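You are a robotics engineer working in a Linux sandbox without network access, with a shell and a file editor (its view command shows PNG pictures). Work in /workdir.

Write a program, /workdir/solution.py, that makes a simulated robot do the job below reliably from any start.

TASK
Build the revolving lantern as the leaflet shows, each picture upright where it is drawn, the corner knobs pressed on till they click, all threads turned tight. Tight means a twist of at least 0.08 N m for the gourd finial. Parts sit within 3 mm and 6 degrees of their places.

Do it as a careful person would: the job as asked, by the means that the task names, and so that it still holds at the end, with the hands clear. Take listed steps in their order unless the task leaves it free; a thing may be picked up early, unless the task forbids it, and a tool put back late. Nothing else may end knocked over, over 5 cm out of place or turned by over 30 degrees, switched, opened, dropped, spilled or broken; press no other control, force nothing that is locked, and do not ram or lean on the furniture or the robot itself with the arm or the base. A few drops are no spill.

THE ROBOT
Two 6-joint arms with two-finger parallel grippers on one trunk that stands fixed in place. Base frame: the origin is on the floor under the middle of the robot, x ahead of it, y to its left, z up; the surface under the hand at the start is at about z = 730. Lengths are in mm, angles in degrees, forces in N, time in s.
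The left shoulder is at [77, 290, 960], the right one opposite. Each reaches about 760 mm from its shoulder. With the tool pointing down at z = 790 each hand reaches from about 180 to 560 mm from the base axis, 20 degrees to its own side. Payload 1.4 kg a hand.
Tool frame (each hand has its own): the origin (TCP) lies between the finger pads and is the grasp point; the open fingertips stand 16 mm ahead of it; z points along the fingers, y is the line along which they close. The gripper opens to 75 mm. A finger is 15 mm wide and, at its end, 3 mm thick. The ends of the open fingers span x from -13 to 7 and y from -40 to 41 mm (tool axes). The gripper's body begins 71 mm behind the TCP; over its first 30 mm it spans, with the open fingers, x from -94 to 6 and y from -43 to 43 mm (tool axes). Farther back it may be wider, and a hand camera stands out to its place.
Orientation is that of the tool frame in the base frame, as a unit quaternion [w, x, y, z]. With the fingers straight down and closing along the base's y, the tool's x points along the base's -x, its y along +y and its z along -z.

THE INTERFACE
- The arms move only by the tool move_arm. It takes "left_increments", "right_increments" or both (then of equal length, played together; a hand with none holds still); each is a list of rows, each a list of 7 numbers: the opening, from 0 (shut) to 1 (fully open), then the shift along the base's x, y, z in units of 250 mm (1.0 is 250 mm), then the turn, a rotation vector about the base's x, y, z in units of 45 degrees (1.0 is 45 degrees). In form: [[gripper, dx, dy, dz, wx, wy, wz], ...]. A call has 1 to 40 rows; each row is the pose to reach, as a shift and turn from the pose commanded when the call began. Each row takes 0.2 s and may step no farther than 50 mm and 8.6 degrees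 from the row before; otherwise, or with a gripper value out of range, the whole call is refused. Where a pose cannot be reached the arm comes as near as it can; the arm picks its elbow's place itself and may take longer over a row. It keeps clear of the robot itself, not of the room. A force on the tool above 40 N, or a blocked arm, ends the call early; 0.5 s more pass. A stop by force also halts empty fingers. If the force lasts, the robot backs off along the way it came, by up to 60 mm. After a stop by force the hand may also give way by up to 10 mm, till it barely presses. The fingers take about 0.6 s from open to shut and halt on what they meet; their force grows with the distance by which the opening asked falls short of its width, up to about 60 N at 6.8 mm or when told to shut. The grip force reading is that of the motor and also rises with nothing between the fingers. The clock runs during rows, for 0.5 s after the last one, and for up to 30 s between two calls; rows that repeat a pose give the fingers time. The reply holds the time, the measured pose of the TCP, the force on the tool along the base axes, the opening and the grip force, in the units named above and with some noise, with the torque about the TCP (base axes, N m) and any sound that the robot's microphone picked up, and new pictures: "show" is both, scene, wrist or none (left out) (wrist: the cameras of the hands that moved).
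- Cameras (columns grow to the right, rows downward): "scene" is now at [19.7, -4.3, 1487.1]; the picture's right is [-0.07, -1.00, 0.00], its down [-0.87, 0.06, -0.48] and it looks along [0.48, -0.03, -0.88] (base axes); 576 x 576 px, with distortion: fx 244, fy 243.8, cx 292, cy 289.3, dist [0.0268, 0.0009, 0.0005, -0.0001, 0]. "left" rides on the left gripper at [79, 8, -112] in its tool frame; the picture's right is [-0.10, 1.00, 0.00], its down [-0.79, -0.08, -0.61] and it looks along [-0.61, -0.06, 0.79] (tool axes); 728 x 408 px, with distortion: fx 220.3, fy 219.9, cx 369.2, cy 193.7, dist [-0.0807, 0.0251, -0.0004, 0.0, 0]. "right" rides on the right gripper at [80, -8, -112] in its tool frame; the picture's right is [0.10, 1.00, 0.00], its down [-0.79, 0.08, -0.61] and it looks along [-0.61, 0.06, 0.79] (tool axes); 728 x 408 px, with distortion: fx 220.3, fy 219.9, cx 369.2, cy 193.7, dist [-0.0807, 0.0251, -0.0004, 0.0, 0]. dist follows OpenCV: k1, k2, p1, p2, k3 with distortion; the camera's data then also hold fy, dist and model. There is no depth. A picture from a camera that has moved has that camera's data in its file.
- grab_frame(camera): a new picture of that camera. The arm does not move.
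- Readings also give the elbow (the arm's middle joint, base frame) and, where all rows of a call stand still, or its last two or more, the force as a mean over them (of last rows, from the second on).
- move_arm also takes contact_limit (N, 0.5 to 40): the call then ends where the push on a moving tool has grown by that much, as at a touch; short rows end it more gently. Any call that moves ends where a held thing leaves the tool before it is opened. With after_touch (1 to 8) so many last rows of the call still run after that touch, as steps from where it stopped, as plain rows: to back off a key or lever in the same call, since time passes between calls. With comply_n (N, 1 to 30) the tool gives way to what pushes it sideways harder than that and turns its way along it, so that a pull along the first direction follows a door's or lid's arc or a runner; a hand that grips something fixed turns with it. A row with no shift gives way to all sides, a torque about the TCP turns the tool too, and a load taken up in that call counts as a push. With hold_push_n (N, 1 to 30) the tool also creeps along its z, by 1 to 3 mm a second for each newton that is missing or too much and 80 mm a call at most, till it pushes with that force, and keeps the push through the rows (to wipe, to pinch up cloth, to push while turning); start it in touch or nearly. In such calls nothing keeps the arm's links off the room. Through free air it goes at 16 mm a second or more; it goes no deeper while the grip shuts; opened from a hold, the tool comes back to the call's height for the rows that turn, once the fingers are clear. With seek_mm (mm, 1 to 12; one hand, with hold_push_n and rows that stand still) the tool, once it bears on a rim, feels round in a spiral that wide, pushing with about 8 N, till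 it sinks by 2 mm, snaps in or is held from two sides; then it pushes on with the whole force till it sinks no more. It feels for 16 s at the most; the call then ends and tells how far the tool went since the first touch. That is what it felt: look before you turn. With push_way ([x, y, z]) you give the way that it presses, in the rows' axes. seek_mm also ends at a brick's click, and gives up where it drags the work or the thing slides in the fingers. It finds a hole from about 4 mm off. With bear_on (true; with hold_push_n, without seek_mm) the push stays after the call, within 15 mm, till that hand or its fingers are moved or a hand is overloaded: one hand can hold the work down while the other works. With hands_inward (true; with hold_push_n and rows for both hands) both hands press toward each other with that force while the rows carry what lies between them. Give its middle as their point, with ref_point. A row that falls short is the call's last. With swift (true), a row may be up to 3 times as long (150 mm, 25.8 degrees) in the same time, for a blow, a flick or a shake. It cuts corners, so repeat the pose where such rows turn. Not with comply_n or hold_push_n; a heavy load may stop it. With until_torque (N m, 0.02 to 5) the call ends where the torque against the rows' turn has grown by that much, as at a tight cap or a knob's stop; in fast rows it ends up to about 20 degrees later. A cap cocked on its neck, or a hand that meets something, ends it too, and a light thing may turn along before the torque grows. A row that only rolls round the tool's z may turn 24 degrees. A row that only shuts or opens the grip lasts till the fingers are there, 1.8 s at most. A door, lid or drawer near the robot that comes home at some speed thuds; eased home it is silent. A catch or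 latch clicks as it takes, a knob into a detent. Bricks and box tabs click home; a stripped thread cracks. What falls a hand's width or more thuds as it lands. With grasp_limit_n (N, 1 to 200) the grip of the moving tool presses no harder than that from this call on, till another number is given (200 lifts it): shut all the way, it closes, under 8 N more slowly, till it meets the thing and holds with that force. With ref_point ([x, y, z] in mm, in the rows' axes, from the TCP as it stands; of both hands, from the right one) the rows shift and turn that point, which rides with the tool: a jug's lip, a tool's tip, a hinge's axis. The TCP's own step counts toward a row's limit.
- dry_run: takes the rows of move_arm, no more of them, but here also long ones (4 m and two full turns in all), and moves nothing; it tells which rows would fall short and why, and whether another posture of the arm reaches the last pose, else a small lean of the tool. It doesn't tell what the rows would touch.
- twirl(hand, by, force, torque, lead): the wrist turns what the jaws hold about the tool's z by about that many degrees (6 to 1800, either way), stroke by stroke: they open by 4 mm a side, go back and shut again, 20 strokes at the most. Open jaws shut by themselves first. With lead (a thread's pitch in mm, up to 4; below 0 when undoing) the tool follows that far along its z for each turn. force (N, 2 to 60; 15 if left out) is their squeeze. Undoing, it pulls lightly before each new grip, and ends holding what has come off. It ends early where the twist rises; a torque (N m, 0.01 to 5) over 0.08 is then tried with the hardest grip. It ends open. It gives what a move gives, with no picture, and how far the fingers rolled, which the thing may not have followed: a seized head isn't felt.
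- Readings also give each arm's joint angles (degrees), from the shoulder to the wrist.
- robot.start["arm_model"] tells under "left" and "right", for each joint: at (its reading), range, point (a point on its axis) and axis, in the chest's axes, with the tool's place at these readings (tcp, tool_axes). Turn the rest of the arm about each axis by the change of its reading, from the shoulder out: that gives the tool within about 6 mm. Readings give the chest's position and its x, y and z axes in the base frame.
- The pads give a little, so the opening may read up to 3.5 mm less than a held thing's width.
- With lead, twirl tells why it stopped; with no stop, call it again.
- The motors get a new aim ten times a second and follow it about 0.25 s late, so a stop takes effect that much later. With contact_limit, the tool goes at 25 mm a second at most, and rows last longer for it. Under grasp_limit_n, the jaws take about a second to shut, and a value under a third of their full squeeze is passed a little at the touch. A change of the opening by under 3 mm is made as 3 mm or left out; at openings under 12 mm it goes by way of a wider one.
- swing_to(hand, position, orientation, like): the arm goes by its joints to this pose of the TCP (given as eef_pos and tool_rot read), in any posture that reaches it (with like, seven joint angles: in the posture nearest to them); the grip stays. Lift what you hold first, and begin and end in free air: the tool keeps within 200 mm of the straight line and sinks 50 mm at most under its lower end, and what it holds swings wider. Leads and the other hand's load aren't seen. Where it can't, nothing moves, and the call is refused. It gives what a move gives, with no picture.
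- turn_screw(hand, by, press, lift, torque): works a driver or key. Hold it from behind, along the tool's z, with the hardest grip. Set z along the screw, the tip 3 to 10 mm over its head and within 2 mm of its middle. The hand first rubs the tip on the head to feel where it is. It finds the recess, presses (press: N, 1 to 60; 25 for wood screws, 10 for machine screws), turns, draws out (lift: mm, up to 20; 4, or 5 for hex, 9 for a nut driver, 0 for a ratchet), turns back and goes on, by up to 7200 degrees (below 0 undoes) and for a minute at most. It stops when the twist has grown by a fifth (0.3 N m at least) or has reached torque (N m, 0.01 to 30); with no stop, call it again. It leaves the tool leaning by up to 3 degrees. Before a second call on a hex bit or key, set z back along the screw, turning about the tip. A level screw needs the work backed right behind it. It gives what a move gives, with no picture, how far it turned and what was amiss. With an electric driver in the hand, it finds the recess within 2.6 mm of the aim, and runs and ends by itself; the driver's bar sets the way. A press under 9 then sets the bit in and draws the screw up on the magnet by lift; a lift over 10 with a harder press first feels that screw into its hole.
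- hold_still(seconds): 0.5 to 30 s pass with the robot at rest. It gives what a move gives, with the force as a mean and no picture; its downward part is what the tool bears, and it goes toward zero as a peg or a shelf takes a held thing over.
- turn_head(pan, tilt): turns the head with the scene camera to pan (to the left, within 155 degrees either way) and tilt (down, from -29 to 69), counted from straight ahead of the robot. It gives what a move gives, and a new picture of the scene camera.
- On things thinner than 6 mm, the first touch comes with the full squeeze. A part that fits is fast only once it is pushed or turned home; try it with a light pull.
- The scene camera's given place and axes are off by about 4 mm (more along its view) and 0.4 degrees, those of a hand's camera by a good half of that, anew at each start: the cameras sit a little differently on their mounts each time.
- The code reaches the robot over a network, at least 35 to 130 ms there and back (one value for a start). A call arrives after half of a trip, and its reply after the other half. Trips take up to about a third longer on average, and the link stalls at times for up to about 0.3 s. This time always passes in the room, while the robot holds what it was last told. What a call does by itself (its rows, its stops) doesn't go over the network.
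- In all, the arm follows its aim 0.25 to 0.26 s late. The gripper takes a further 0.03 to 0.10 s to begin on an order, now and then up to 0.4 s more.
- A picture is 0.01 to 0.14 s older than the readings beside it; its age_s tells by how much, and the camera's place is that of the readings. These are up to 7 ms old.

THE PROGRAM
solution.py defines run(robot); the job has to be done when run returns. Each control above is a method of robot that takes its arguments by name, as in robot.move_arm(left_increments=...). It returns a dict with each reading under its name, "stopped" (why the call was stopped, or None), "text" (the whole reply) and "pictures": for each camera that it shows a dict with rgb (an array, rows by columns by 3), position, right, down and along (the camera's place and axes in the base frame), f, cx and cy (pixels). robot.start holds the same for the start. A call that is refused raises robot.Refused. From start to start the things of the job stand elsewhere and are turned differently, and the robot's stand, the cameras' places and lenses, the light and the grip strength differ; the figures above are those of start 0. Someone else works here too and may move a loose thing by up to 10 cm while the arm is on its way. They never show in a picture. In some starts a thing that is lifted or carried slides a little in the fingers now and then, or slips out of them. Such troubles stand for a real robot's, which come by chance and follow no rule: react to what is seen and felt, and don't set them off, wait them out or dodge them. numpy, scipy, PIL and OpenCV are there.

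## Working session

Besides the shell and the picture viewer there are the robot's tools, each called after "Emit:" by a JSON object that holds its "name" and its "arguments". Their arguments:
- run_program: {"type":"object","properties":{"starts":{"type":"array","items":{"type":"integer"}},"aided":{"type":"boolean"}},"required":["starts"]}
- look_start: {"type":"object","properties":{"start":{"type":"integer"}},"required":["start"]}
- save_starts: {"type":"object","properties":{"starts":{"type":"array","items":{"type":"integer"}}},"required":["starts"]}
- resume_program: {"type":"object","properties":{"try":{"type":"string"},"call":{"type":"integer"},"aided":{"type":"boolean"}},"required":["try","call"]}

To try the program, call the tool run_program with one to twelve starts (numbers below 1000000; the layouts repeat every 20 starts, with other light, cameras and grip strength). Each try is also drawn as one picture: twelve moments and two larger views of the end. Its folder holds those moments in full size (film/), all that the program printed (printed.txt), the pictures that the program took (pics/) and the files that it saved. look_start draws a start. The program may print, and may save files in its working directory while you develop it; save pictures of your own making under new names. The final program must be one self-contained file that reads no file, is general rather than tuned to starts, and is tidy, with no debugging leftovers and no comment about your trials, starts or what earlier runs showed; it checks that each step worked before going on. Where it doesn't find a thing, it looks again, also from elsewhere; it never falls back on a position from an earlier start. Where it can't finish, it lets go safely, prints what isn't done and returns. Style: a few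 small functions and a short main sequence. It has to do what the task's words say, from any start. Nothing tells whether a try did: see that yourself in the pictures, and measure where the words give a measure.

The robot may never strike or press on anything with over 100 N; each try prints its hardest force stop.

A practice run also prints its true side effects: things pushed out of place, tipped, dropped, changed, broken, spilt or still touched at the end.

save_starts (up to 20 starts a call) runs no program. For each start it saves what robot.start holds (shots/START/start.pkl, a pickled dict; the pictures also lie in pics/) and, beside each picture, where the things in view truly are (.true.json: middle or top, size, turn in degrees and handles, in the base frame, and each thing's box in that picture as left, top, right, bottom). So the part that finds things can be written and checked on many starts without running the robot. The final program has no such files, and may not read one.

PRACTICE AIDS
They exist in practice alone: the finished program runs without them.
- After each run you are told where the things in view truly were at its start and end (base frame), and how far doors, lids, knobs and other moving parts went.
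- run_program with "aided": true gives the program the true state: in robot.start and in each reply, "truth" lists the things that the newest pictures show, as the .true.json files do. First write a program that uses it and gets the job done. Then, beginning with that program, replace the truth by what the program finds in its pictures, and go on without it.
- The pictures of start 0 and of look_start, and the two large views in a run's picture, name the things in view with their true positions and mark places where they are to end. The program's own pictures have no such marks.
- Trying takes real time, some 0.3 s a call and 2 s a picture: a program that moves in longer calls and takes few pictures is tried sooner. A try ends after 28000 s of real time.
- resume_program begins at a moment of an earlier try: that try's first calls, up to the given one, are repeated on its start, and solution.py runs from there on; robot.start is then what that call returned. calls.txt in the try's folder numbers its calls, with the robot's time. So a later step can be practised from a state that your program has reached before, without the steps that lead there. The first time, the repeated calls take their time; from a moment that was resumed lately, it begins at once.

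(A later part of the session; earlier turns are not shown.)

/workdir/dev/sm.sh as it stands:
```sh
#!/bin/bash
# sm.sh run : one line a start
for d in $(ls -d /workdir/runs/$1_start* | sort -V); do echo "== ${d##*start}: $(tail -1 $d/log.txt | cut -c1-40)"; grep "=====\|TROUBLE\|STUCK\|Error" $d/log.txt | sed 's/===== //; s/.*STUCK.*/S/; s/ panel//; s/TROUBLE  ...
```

Emit:
{"name": "run_program", "arguments": {"starts": [63,64,65,66,67,68,72,73,75,76,78,79], "aided": true}}

```text
start 63: the program ran to its end; ended at 1685 s after 776 calls; force stops 0; side effects: none; picture: runs/040_start63/film.png
truly, at the start (base frame, mm): lantern base middle [521.0, -14.0, 742.0], turned 98.0 degrees; bamboo post middle [357.0, 218.0, 816.0], turned -91.0 degrees; bamboo post middle [427.0, 216.0, 816.0], turned -91.0 degrees; bamboo post middle [497.0, 214.0, 816.0], turned -91.0 degrees; bamboo post middle [567.0, 212.0, 816.0], turned -91.0 degrees; red star panel middle [427.0, 326.0, 798.0], turned -91.0 degrees; yellow carp panel middle [567.0, 322.0, 798.0], turned -91.0 degrees; blue moon panel middle [357.0, 328.0, 798.0], turned -91.0 degrees; green lotus panel middle [497.0, 324.0, 798.0], turned -91.0 degrees; tin candle middle [360.0, -290.0, 749.0], turned -90.0 degrees; tin candle middle [360.0, -365.0, 749.0], turned -90.0 degrees; lantern spindle middle [360.0, -430.0, 797.0], turned -90.0 degrees; paper shadow drum middle [570.0, -300.0, 768.0], turned -90.0 degrees; foil vane wheel middle [457.0, -300.0, 744.0], turned -90.0 degrees; lantern roof middle [533.0, -445.0, 751.0], turned -90.0 degrees; corner knob middle [355.0, 160.0, 747.0], turned -91.0 degrees
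truly, at the end (base frame, mm): lantern base middle [341.0, -63.0, 742.0], turned 83.0 degrees; bamboo post middle [393.0, -130.0, 822.0], turned -97.0 degrees; bamboo post middle [274.0, -115.0, 822.0], turned 172.0 degrees; bamboo post middle [408.0, -11.0, 822.0], turned -97.0 degrees; bamboo post middle [289.0, 4.0, 822.0], turned -97.0 degrees; red star panel middle [401.0, -71.0, 816.0], turned 82.0 degrees; yellow carp panel middle [349.0, -4.0, 816.0], turned 172.0 degrees; blue moon panel middle [282.0, -55.0, 816.0], turned 82.0 degrees; green lotus panel middle [333.0, -123.0, 816.0], turned 172.0 degrees; paper shadow drum middle [341.0, -63.0, 820.0], turned -66.0 degrees; foil vane wheel middle [341.0, -63.0, 860.0], turned -98.0 degrees; lantern roof middle [341.0, -63.0, 895.0], turned -8.0 degrees; corner knob middle [289.0, 4.0, 900.0], turned -97.0 degrees; corner knob middle [408.0, -11.0, 900.0], turned -158.0 degrees; corner knob middle [274.0, -115.0, 900.0], turned -99.0 degrees; corner knob middle [393.0, -130.0, 900.0], turned -174.0 degrees

start 64: the simulator could not run this start; take another

start 65: the program ran to its end; ended at 1841 s after 931 calls; force stops 0; side effects: none; picture: runs/040_start65/film.png
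truly, at the start (base frame, mm): lantern base middle [566.0, -80.0, 742.0], turned 65.0 degrees; bamboo post middle [397.0, 213.0, 816.0], turned -91.0 degrees; bamboo post middle [467.0, 212.0, 816.0], turned -91.0 degrees; bamboo post middle [537.0, 212.0, 816.0], turned -91.0 degrees; bamboo post middle [607.0, 211.0, 816.0], turned -91.0 degrees; red star panel middle [466.0, 323.0, 798.0], turned -91.0 degrees; yellow carp panel middle [606.0, 321.0, 798.0], turned -91.0 degrees; blue moon panel middle [396.0, 323.0, 798.0], turned -91.0 degrees; green lotus panel middle [536.0, 322.0, 798.0], turned -91.0 degrees; tin candle middle [410.0, -311.0, 749.0], turned -90.0 degrees; tin candle middle [410.0, -386.0, 749.0], turned -90.0 degrees; lantern spindle middle [410.0, -451.0, 797.0], turned -90.0 degrees; paper shadow drum middle [620.0, -321.0, 768.0], turned -90.0 degrees; foil vane wheel middle [507.0, -321.0, 744.0], turned -90.0 degrees; lantern roof middle [583.0, -466.0, 751.0], turned -90.0 degrees; corner knob middle [396.0, 155.0, 747.0], turned -91.0 degrees
truly, at the end (base frame, mm): lantern base middle [379.0, -56.0, 742.0], turned 83.0 degrees; bamboo post middle [432.0, -122.0, 822.0], turned -97.0 degrees; bamboo post middle [312.0, -109.0, 822.0], turned 174.0 degrees; bamboo post middle [445.0, -3.0, 822.0], turned -97.0 degrees; bamboo post middle [326.0, 11.0, 822.0], turned -96.0 degrees; red star panel middle [439.0, -63.0, 816.0], turned 83.0 degrees; blue moon panel middle [319.0, -49.0, 816.0], turned 83.0 degrees; green lotus panel middle [372.0, -115.0, 816.0], turned 173.0 degrees; paper shadow drum middle [379.0, -56.0, 820.0], turned -97.0 degrees; foil vane wheel middle [379.0, -56.0, 860.0], turned -30.0 degrees; lantern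 roof middle [379.0, -56.0, 895.0], turned -97.0 degrees; corner knob middle [326.0, 11.0, 900.0], turned -102.0 degrees; corner knob middle [445.0, -3.0, 900.0], turned -86.0 degrees; corner knob middle [312.0, -109.0, 900.0], turned -139.0 degrees; corner knob middle [432.0, -123.0, 900.0], turned -112.0 degrees; lantern works tray middle [515.0, -411.0, 739.0], turned -90.0 degrees
Stopped: the finial cannot be fitted (no finial is to be seen). Not fitted: finial.

start 66: the simulator could not run this start; take another

start 67: the program did not end by itself; ended at 2370 s after 1094 calls; force stops 0; side effects: lt finial is still touched; picture: runs/040_start67/film.png
truly, at the start (base frame, mm): lantern base middle [505.0, -174.0, 742.0], turned -167.0 degrees; bamboo post middle [342.0, 111.0, 816.0], turned -89.0 degrees; bamboo post middle [412.0, 113.0, 816.0], turned -89.0 degrees; bamboo post middle [482.0, 114.0, 816.0], turned -89.0 degrees; bamboo post middle [552.0, 116.0, 816.0], turned -89.0 degrees; red star panel middle [408.0, 223.0, 798.0], turned -89.0 degrees; yellow carp panel middle [548.0, 226.0, 798.0], turned -89.0 degrees; blue moon panel middle [338.0, 221.0, 798.0], turned -89.0 degrees; green lotus panel middle [478.0, 224.0, 798.0], turned -89.0 degrees; tin candle middle [354.0, -387.0, 749.0], turned -89.0 degrees; tin candle middle [356.0, -462.0, 749.0], turned -89.0 degrees; lantern spindle middle [357.0, -527.0, 797.0], turned -89.0 degrees; paper shadow drum middle [565.0, -393.0, 768.0], turned -89.0 degrees; foil vane wheel middle [452.0, -395.0, 744.0], turned -89.0 degrees; lantern roof middle [530.0, -539.0, 751.0], turned -89.0 degrees; corner knob middle [343.0, 53.0, 747.0], turned -89.0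 degrees
truly, at the end (base frame, mm): lantern base middle [353.0, -83.0, 742.0], turned 90.0 degrees; bamboo post middle [412.0, -144.0, 822.0], turned -180.0 degrees; bamboo post middle [293.0, -143.0, 822.0], turned 180.0 degrees; bamboo post middle [414.0, -24.0, 822.0], turned -90.0 degrees; bamboo post middle [294.0, -22.0, 822.0], turned 180.0 degrees; red star panel middle [413.0, -84.0, 816.0], turned -91.0 degrees; yellow carp panel middle [354.0, -23.0, 816.0], turned -1.0 degrees; blue moon panel middle [293.0, -83.0, 816.0], turned -91.0 degrees; green lotus panel middle [352.0, -143.0, 816.0], turned -1.0 degrees; tin candle middle [353.0, -49.0, 755.0], turned -3.0 degrees; lantern spindle middle [353.0, -82.0, 803.0], turned -16.0 degrees; paper shadow drum middle [353.0, -82.0, 820.0], turned -87.0 degrees; foil vane wheel middle [353.0, -82.0, 860.0], turned -40.0 degrees; lantern roof middle [354.0, -84.0, 895.0], turned -91.0 degrees; corner knob middle [294.0, -23.0, 900.0], turned -98.0 degrees; corner knob middle [414.0, -24.0, 900.0], turned -120.0 degrees

start 68: the program ran to its end; ended at 1657 s after 870 calls; force stops 0; side effects: none; picture: runs/040_start68/film.png
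truly, at the start (base frame, mm): lantern base middle [340.0, -148.0, 742.0], turned 18.0 degrees; bamboo post middle [197.0, 145.0, 816.0], turned -90.0 degrees; bamboo post middle [267.0, 145.0, 816.0], turned -90.0 degrees; bamboo post middle [337.0, 145.0, 816.0], turned -90.0 degrees; bamboo post middle [407.0, 145.0, 816.0], turned -90.0 degrees; red star panel middle [265.0, 255.0, 798.0], turned -90.0 degrees; yellow carp panel middle [405.0, 255.0, 798.0], turned -90.0 degrees; blue moon panel middle [195.0, 255.0, 798.0], turned -90.0 degrees; green lotus panel middle [335.0, 255.0, 798.0], turned -90.0 degrees; tin candle middle [207.0, -347.0, 749.0], turned -90.0 degrees; tin candle middle [207.0, -422.0, 749.0], turned -90.0 degrees; lantern spindle middle [207.0, -487.0, 797.0], turned -90.0 degrees; paper shadow drum middle [417.0, -356.0, 768.0], turned -90.0 degrees; foil vane wheel middle [304.0, -356.0, 744.0], turned -90.0 degrees; lantern roof middle [380.0, -501.0, 751.0], turned -90.0 degrees; corner knob middle [197.0, 87.0, 747.0], turned -90.0 degrees
truly, at the end (base frame, mm): lantern base middle [347.0, -65.0, 742.0], turned 84.0 degrees; bamboo post middle [401.0, -131.0, 822.0], turned 174.0 degrees; bamboo post middle [281.0, -118.0, 822.0], turned -98.0 degrees; bamboo post middle [413.0, -12.0, 822.0], turned -96.0 degrees; bamboo post middle [294.0, 1.0, 822.0], turned 174.0 degrees; red star panel middle [407.0, -72.0, 816.0], turned -96.0 degrees; yellow carp panel middle [353.0, -5.0, 816.0], turned -6.0 degrees; blue moon panel middle [287.0, -59.0, 816.0], turned 84.0 degrees; green lotus panel middle [341.0, -125.0, 816.0], turned -6.0 degrees; paper shadow drum middle [347.0, -64.0, 820.0], turned -66.0 degrees; foil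 vane wheel middle [348.0, -65.0, 860.0], turned 48.0 degrees; lantern roof middle [348.0, -65.0, 895.0], turned -6.0 degrees; corner knob middle [197.0, 86.0, 747.0], turned -89.0 degrees; corner knob middle [267.0, 86.0, 747.0], turned -90.0 degrees; corner knob middle [336.0, 86.0, 747.0], turned -90.0 degrees; corner knob middle [406.0, 87.0, 747.0], turned -90.0 degrees
Stopped: the knob cannot be fitted (the knob is not where it was). Not fitted: knob, knob, knob, knob, finial.

start 72: the program ran to its end; ended at 2321 s after 910 calls; force stops 0; side effects: none; picture: runs/040_start72/film.png
truly, at the start (base frame, mm): lantern base middle [401.0, -164.0, 742.0], turned 60.0 degrees; bamboo post middle [242.0, 179.0, 816.0], turned -89.0 degrees; bamboo post middle [312.0, 181.0, 816.0], turned -89.0 degrees; bamboo post middle [382.0, 183.0, 816.0], turned -89.0 degrees; bamboo post middle [452.0, 185.0, 816.0], turned -89.0 degrees; red star panel middle [312.0, 291.0, 798.0], turned -89.0 degrees; yellow carp panel middle [451.0, 295.0, 798.0], turned -89.0 degrees; blue moon panel middle [236.0, 289.0, 798.0], turned -89.0 degrees; green lotus panel middle [379.0, 293.0, 798.0], turned -89.0 degrees; tin candle middle [255.0, -355.0, 749.0], turned -90.0 degrees; tin candle middle [256.0, -430.0, 749.0], turned -90.0 degrees; lantern spindle middle [256.0, -495.0, 797.0], turned -90.0 degrees; paper shadow drum middle [466.0, -363.0, 768.0], turned -90.0 degrees; foil vane wheel middle [353.0, -364.0, 744.0], turned -90.0 degrees; lantern roof middle [430.0, -508.0, 751.0], turned -90.0 degrees; corner knob middle [243.0, 121.0, 747.0], turned -89.0 degrees
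truly, at the end (base frame, mm): lantern base middle [348.0, -57.0, 742.0], turned 83.0 degrees; bamboo post middle [400.0, -124.0, 822.0], turned -97.0 degrees; bamboo post middle [281.0, -109.0, 822.0], turned 173.0 degrees; bamboo post middle [415.0, -5.0, 822.0], turned -97.0 degrees; bamboo post middle [296.0, 10.0, 822.0], turned -97.0 degrees; red star panel middle [408.0, -65.0, 816.0], turned -97.0 degrees; yellow carp panel middle [356.0, 2.0, 816.0], turned -7.0 degrees; blue moon panel middle [289.0, -49.0, 816.0], turned -98.0 degrees; green lotus panel middle [340.0, -117.0, 816.0], turned -7.0 degrees; paper shadow drum middle [348.0, -56.0, 820.0], turned -68.0 degrees; foil vane wheel middle [348.0, -57.0, 860.0], turned -73.0 degrees; lantern roof middle [348.0, -57.0, 895.0], turned -8.0 degrees; corner knob middle [296.0, 10.0, 900.0], turned -39.0 degrees; corner knob middle [415.0, -5.0, 900.0], turned -127.0 degrees; corner knob middle [281.0, -109.0, 900.0], turned -70.0 degrees; corner knob middle [400.0, -124.0, 900.0], turned -147.0 degrees

start 73: the program ran to its end; ended at 2082 s after 924 calls; force stops 0; side effects: none; picture: runs/040_start73/film.png
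truly, at the start (base frame, mm): lantern base middle [519.0, 19.0, 742.0], turned -45.0 degrees; bamboo post middle [390.0, 302.0, 816.0], turned -92.0 degrees; bamboo post middle [460.0, 300.0, 816.0], turned -92.0 degrees; bamboo post middle [530.0, 298.0, 816.0], turned -92.0 degrees; bamboo post middle [600.0, 296.0, 816.0], turned -92.0 degrees; red star panel middle [462.0, 410.0, 798.0], turned -92.0 degrees; yellow carp panel middle [602.0, 406.0, 798.0], turned -92.0 degrees; blue moon panel middle [392.0, 412.0, 798.0], turned -92.0 degrees; green lotus panel middle [532.0, 408.0, 798.0], turned -92.0 degrees; tin candle middle [410.0, -190.0, 749.0], turned -90.0 degrees; tin candle middle [410.0, -265.0, 749.0], turned -90.0 degrees; lantern spindle middle [410.0, -330.0, 797.0], turned -90.0 degrees; paper shadow drum middle [620.0, -200.0, 768.0], turned -90.0 degrees; foil vane wheel middle [507.0, -200.0, 744.0], turned -90.0 degrees; lantern roof middle [583.0, -345.0, 751.0], turned -90.0 degrees; corner knob middle [389.0, 244.0, 747.0], turned -92.0 degrees
truly, at the end (base frame, mm): lantern base middle [390.0, -42.0, 742.0], turned -98.0 degrees; bamboo post middle [441.0, -110.0, 822.0], turned 172.0 degrees; bamboo post middle [322.0, -93.0, 822.0], turned 172.0 degrees; bamboo post middle [457.0, 9.0, 822.0], turned -98.0 degrees; bamboo post middle [338.0, 26.0, 822.0], turned -98.0 degrees; red star panel middle [449.0, -51.0, 816.0], turned 82.0 degrees; yellow carp panel middle [398.0, 17.0, 816.0], turned 172.0 degrees; blue moon panel middle [330.0, -33.0, 816.0], turned 82.0 degrees; green lotus panel middle [381.0, -102.0, 816.0], turned 172.0 degrees; paper shadow drum middle [390.0, -42.0, 820.0], turned -69.0 degrees; foil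 vane wheel middle [389.0, -42.0, 860.0], turned -33.0 degrees; lantern roof middle [390.0, -42.0, 895.0], turned -99.0 degrees; corner knob middle [338.0, 26.0, 900.0], turned -43.0 degrees; corner knob middle [457.0, 9.0, 900.0], turned -130.0 degrees; corner knob middle [322.0, -93.0, 900.0], turned -106.0 degrees; corner knob middle [441.0, -110.0, 900.0], turned -99.0 degrees

start 75: the program ran to its end; ended at 2111 s after 787 calls; force stops 0; side effects: none; picture: runs/040_start75/film.png
truly, at the start (base frame, mm): lantern base middle [459.0, -118.0, 742.0], turned 16.0 degrees; bamboo post middle [305.0, 105.0, 816.0], turned -89.0 degrees; bamboo post middle [375.0, 106.0, 816.0], turned -89.0 degrees; bamboo post middle [445.0, 107.0, 816.0], turned -89.0 degrees; bamboo post middle [515.0, 107.0, 816.0], turned -89.0 degrees; red star panel middle [372.0, 216.0, 798.0], turned -89.0 degrees; yellow carp panel middle [512.0, 217.0, 798.0], turned -89.0 degrees; blue moon panel middle [302.0, 215.0, 798.0], turned -89.0 degrees; green lotus panel middle [442.0, 217.0, 798.0], turned -89.0 degrees; tin candle middle [309.0, -389.0, 749.0], turned -90.0 degrees; tin candle middle [310.0, -464.0, 749.0], turned -90.0 degrees; lantern spindle middle [310.0, -529.0, 797.0], turned -90.0 degrees; paper shadow drum middle [519.0, -398.0, 768.0], turned -90.0 degrees; foil vane wheel middle [406.0, -399.0, 744.0], turned -90.0 degrees; lantern roof middle [484.0, -543.0, 751.0], turned -90.0 degrees; corner knob middle [306.0, 47.0, 747.0], turned -89.0 degrees
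truly, at the end (base frame, mm): lantern base middle [348.0, -99.0, 742.0], turned 83.0 degrees; bamboo post middle [400.0, -165.0, 822.0], turned -97.0 degrees; bamboo post middle [281.0, -151.0, 822.0], turned 173.0 degrees; bamboo post middle [415.0, -46.0, 822.0], turned -97.0 degrees; bamboo post middle [296.0, -32.0, 822.0], turned 173.0 degrees; red star panel middle [408.0, -106.0, 816.0], turned -97.0 degrees; yellow carp panel middle [355.0, -39.0, 816.0], turned -7.0 degrees; blue moon panel middle [289.0, -91.0, 816.0], turned -97.0 degrees; green lotus panel middle [341.0, -158.0, 816.0], turned -7.0 degrees; paper shadow drum middle [348.0, -98.0, 820.0], turned -6.0 degrees; foil vane wheel middle [349.0, -98.0, 860.0], turned -60.0 degrees; lantern roof middle [348.0, -99.0, 895.0], turned -98.0 degrees; corner knob middle [296.0, -32.0, 900.0], turned 2.0 degrees; corner knob middle [415.0, -46.0, 900.0], turned -123.0 degrees; corner knob middle [281.0, -151.0, 900.0], turned -156.0 degrees; corner knob middle [400.0, -165.0, 900.0], turned -123.0 degrees

start 76: the program ran to its end; ended at 2169 s after 798 calls; force stops 0; side effects: none; picture: runs/040_start76/film.png
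truly, at the start (base frame, mm): lantern base middle [340.0, -36.0, 742.0], turned 132.0 degrees; bamboo post middle [256.0, 200.0, 816.0], turned -87.0 degrees; bamboo post middle [326.0, 203.0, 816.0], turned -87.0 degrees; bamboo post middle [396.0, 206.0, 816.0], turned -87.0 degrees; bamboo post middle [466.0, 210.0, 816.0], turned -87.0 degrees; red star panel middle [319.0, 313.0, 798.0], turned -87.0 degrees; yellow carp panel middle [459.0, 319.0, 798.0], turned -87.0 degrees; blue moon panel middle [254.0, 310.0, 798.0], turned -87.0 degrees; green lotus panel middle [389.0, 316.0, 798.0], turned -87.0 degrees; tin candle middle [254.0, -243.0, 749.0], turned -89.0 degrees; tin candle middle [255.0, -318.0, 749.0], turned -89.0 degrees; lantern spindle middle [255.0, -383.0, 797.0], turned -89.0 degrees; paper shadow drum middle [464.0, -251.0, 768.0], turned -89.0 degrees; foil vane wheel middle [351.0, -252.0, 744.0], turned -89.0 degrees; lantern roof middle [429.0, -397.0, 751.0], turned -89.0 degrees; corner knob middle [259.0, 142.0, 747.0], turned -87.0 degrees
truly, at the end (base frame, mm): lantern base middle [348.0, -57.0, 742.0], turned 84.0 degrees; bamboo post middle [400.0, -123.0, 822.0], turned -6.0 degrees; bamboo post middle [281.0, -109.0, 822.0], turned 174.0 degrees; bamboo post middle [415.0, -4.0, 822.0], turned -96.0 degrees; bamboo post middle [295.0, 10.0, 822.0], turned -96.0 degrees; red star panel middle [408.0, -64.0, 816.0], turned 83.0 degrees; yellow carp panel middle [355.0, 3.0, 816.0], turned 173.0 degrees; blue moon panel middle [288.0, -49.0, 816.0], turned 83.0 degrees; green lotus panel middle [340.0, -116.0, 816.0], turned 173.0 degrees; paper shadow drum middle [348.0, -57.0, 820.0], turned -69.0 degrees; foil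 vane wheel middle [348.0, -57.0, 860.0], turned 28.0 degrees; lantern roof middle [348.0, -57.0, 895.0], turned -7.0 degrees; corner knob middle [295.0, 10.0, 900.0], turned -57.0 degrees; corner knob middle [415.0, -4.0, 900.0], turned -160.0 degrees; corner knob middle [281.0, -109.0, 900.0], turned -83.0 degrees; corner knob middle [400.0, -123.0, 900.0], turned -82.0 degrees

start 78: the program ran to its end; ended at 1760 s after 833 calls; force stops 0; side effects: none; picture: runs/040_start78/film.png
truly, at the start (base frame, mm): lantern base middle [484.0, -79.0, 742.0], turned 73.0 degrees; bamboo post middle [355.0, 231.0, 816.0], turned -91.0 degrees; bamboo post middle [425.0, 231.0, 816.0], turned -91.0 degrees; bamboo post middle [495.0, 230.0, 816.0], turned -91.0 degrees; bamboo post middle [565.0, 229.0, 816.0], turned -91.0 degrees; red star panel middle [424.0, 341.0, 798.0], turned -91.0 degrees; yellow carp panel middle [564.0, 339.0, 798.0], turned -91.0 degrees; blue moon panel middle [354.0, 341.0, 798.0], turned -91.0 degrees; green lotus panel middle [494.0, 340.0, 798.0], turned -91.0 degrees; tin candle middle [361.0, -285.0, 749.0], turned -90.0 degrees; tin candle middle [361.0, -360.0, 749.0], turned -90.0 degrees; lantern spindle middle [362.0, -425.0, 797.0], turned -90.0 degrees; paper shadow drum middle [571.0, -293.0, 768.0], turned -90.0 degrees; foil vane wheel middle [458.0, -294.0, 744.0], turned -90.0 degrees; lantern roof middle [535.0, -438.0, 751.0], turned -90.0 degrees; corner knob middle [355.0, 173.0, 747.0], turned -91.0 degrees
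truly, at the end (base frame, mm): lantern base middle [352.0, -57.0, 742.0], turned 82.0 degrees; bamboo post middle [403.0, -125.0, 822.0], turned -8.0 degrees; bamboo post middle [284.0, -108.0, 822.0], turned 172.0 degrees; bamboo post middle [419.0, -6.0, 822.0], turned -98.0 degrees; bamboo post middle [301.0, 11.0, 822.0], turned -98.0 degrees; red star panel middle [411.0, -66.0, 816.0], turned 82.0 degrees; yellow carp panel middle [360.0, 3.0, 816.0], turned 172.0 degrees; blue moon panel middle [292.0, -48.0, 816.0], turned 82.0 degrees; green lotus panel middle [343.0, -116.0, 816.0], turned 172.0 degrees; paper shadow drum middle [352.0, -57.0, 820.0], turned -69.0 degrees; foil vane wheel middle [352.0, -56.0, 860.0], turned 29.0 degrees; lantern roof middle [352.0, -57.0, 895.0], turned -9.0 degrees; corner knob middle [301.0, 11.0, 900.0], turned -132.0 degrees; corner knob middle [419.0, -6.0, 900.0], turned -179.0 degrees; corner knob middle [284.0, -108.0, 900.0], turned -65.0 degrees; corner knob middle [403.0, -125.0, 900.0], turned -87.0 degrees

start 79: the program ran to its end; ended at 1894 s after 873 calls; force stops 0; side effects: none; picture: runs/040_start79/film.png
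truly, at the start (base frame, mm): lantern base middle [419.0, -56.0, 742.0], turned 34.0 degrees; bamboo post middle [300.0, 185.0, 816.0], turned -88.0 degrees; bamboo post middle [370.0, 188.0, 816.0], turned -88.0 degrees; bamboo post middle [440.0, 190.0, 816.0], turned -88.0 degrees; bamboo post middle [510.0, 192.0, 816.0], turned -88.0 degrees; red star panel middle [365.0, 297.0, 798.0], turned -88.0 degrees; yellow carp panel middle [505.0, 302.0, 798.0], turned -88.0 degrees; blue moon panel middle [295.0, 295.0, 798.0], turned -88.0 degrees; green lotus panel middle [435.0, 300.0, 798.0], turned -88.0 degrees; tin candle middle [310.0, -290.0, 749.0], turned -90.0 degrees; tin candle middle [310.0, -365.0, 749.0], turned -90.0 degrees; lantern spindle middle [310.0, -430.0, 797.0], turned -90.0 degrees; paper shadow drum middle [520.0, -300.0, 768.0], turned -90.0 degrees; foil vane wheel middle [407.0, -300.0, 744.0], turned -90.0 degrees; lantern roof middle [483.0, -445.0, 751.0], turned -90.0 degrees; corner knob middle [302.0, 127.0, 747.0], turned -88.0 degrees
truly, at the end (base frame, mm): lantern base middle [349.0, -60.0, 742.0], turned 83.0 degrees; bamboo post middle [400.0, -127.0, 822.0], turned -8.0 degrees; bamboo post middle [281.0, -111.0, 822.0], turned 172.0 degrees; bamboo post middle [416.0, -8.0, 822.0], turned -97.0 degrees; bamboo post middle [297.0, 8.0, 822.0], turned -97.0 degrees; red star panel middle [408.0, -68.0, 816.0], turned -98.0 degrees; yellow carp panel middle [357.0, 0.0, 816.0], turned -8.0 degrees; blue moon panel middle [289.0, -52.0, 816.0], turned -98.0 degrees; green lotus panel middle [340.0, -119.0, 816.0], turned 172.0 degrees; paper shadow drum middle [348.0, -60.0, 820.0], turned -67.0 degrees; foil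 vane wheel middle [349.0, -59.0, 860.0], turned 1.0 degrees; lantern roof middle [349.0, -60.0, 895.0], turned -8.0 degrees; corner knob middle [297.0, 8.0, 900.0], turned -52.0 degrees; corner knob middle [416.0, -8.0, 900.0], turned -155.0 degrees; corner knob middle [281.0, -111.0, 900.0], turned -60.0 degrees; corner knob middle [400.0, -127.0, 900.0], turned -73.0 degrees
```

```bash
cd /workdir/dev; ./sm.sh 040; ls ../runs | tail -15; wc -l src/*
```

```text
== 63: [776|1684] real 2863.7481808662415 cpu 3
80:candle 109:candle 138:spindle 165:drum 195:wheel 222:post 258:post 290:post 319:post 346:moon 376:carp 406:star 438:lotus 470:roof 500:knob 531:knob 561:knob 592:knob 628:finial 
== 64: [78|143] identify post [1.53 1.43 1.27 0

== 65: [931|1841] real 2921.586421251297 cpu 41
80:candle 109:candle 138:spindle 167:drum 200:wheel 230:post S S S S S S S S S 287:post S S S S S 329:post 358:post S 391:moon 421:carp 452:star 485:lotus S 521:roof 554:knob 586:knob 617:knob 651:knob 686:finial 718:! fingers missed the finial on its stud 752:! finial lost 788:! finial lost 824:! finial lost 862:! finial lost 900:! finial lost 929:TROUBLE no finial is to be seen 
== 66: [79|151] identify lotus panel [0.9  0.27

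== 67: [1093|2368] WATCHDOG
79:candle 108:candle 137:spindle 166:drum 196:wheel 225:post 262:post S S S S S S 312:post 342:post 376:moon S 408:carp 443:star S 483:lotus S S S S 526:roof 531:! roof lost S S S S S S S S S S S S S S 651:! roof does not go into its seat S S S S S S S S S S S S S S 728:! roof does not go into its seat S S 753:! lantern lost S S S S S S S S S S S S S S 813:! roof does not go into its seat S S S S S S S S S S S S S S 870:! roof does not go into its seat S S S 899:knob 931:knob 961:knob 993:knob 1023:finial 
== 68: [870|1657] real 2751.8878626823425 cpu 3
79:candle 108:candle 135:spindle 165:drum 193:wheel 223:post S 266:post 295:post S 327:post S 359:moon 392:carp S S S 424:! lantern lost S S S S S S S 478:star S S S S S 530:lotus S 570:roof 600:knob 608:! knob lost 645:! knob lost 686:! knob lost 727:! knob lost 774:! knob lost 820:! knob lost 867:! knob lost 
== 72: [910|2321] real 3547.9564156532288 cpu 4
79:candle S 111:candle S 143:spindle 172:drum 200:wheel 229:post S S S S S S S S S S S S S S 298:! post does not go into its seat 322:post 355:post 385:post S S 421:moon 452:carp 481:star S S S S S S S S 537:lotus 571:roof 604:knob 636:knob 668:knob 699:knob 730:finial 735:! finial lost 
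== 73: [924|2082] real 3476.3818407058716 cpu 4
80:candle S 112:candle 118:! candle lost 177:spindle 206:drum 237:wheel 269:post 305:post S 335:post 364:post 393:moon 425:carp 459:star 493:lotus S S S S S S S S S S S S S S 594:! lotus does not go into its seat 614:roof 647:knob 679:knob 707:knob 742:knob 776:finial 
== 75: [787|2111] real 3333.1076200008392 cpu 3
79:candle 108:candle 137:spindle 169:drum 200:wheel 230:post 259:post S 291:post 320:post 349:moon 381:carp 410:star S S 447:lotus 478:roof 511:knob 542:knob 575:knob 606:knob 636:finial 
== 76: [798|2169] real 3295.810218334198 cpu 37
76:candle 105:candle 134:spindle 163:drum 192:wheel 221:post 254:post 285:post 314:post 347:moon 379:carp 409:star 442:lotus S 479:roof 509:knob 541:knob 576:knob 607:knob 637:finial 
== 78: [833|1760] real 2984.773627758026 cpu 38
79:candle S 112:candle 143:spindle S S S S S S 191:drum 219:wheel 248:post S 287:post 318:post 347:post 377:moon 412:carp 443:star 479:lotus S S 522:roof 553:knob 585:knob 616:knob S 653:knob 684:finial 
== 79: [873|1894] real 3239.994403362274 cpu 43
79:candle 110:candle 137:spindle 166:drum 194:wheel 223:post S 260:post S S S S S S S 311:post 340:post S 372:moon S S 412:carp 446:star 475:lotus S S S S S S S 522:! lantern lost S S 556:roof 589:knob 621:knob 656:knob 690:knob 723:finial 
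039_start6
039_start7
039_start8
040_start63
040_start64
040_start65
040_start66
040_start67
040_start68
040_start72
040_start73
040_start75
040_start76
040_start78
040_start79
  112 src/a_geom.py
  347 src/b_see.py
   50 src/c_parts.py
  375 src/d_arm.py
  134 src/e_hand.py
  190 src/f_bench.py
  289 src/g_steps.py
  175 src/h_main.py
 1672 total
```

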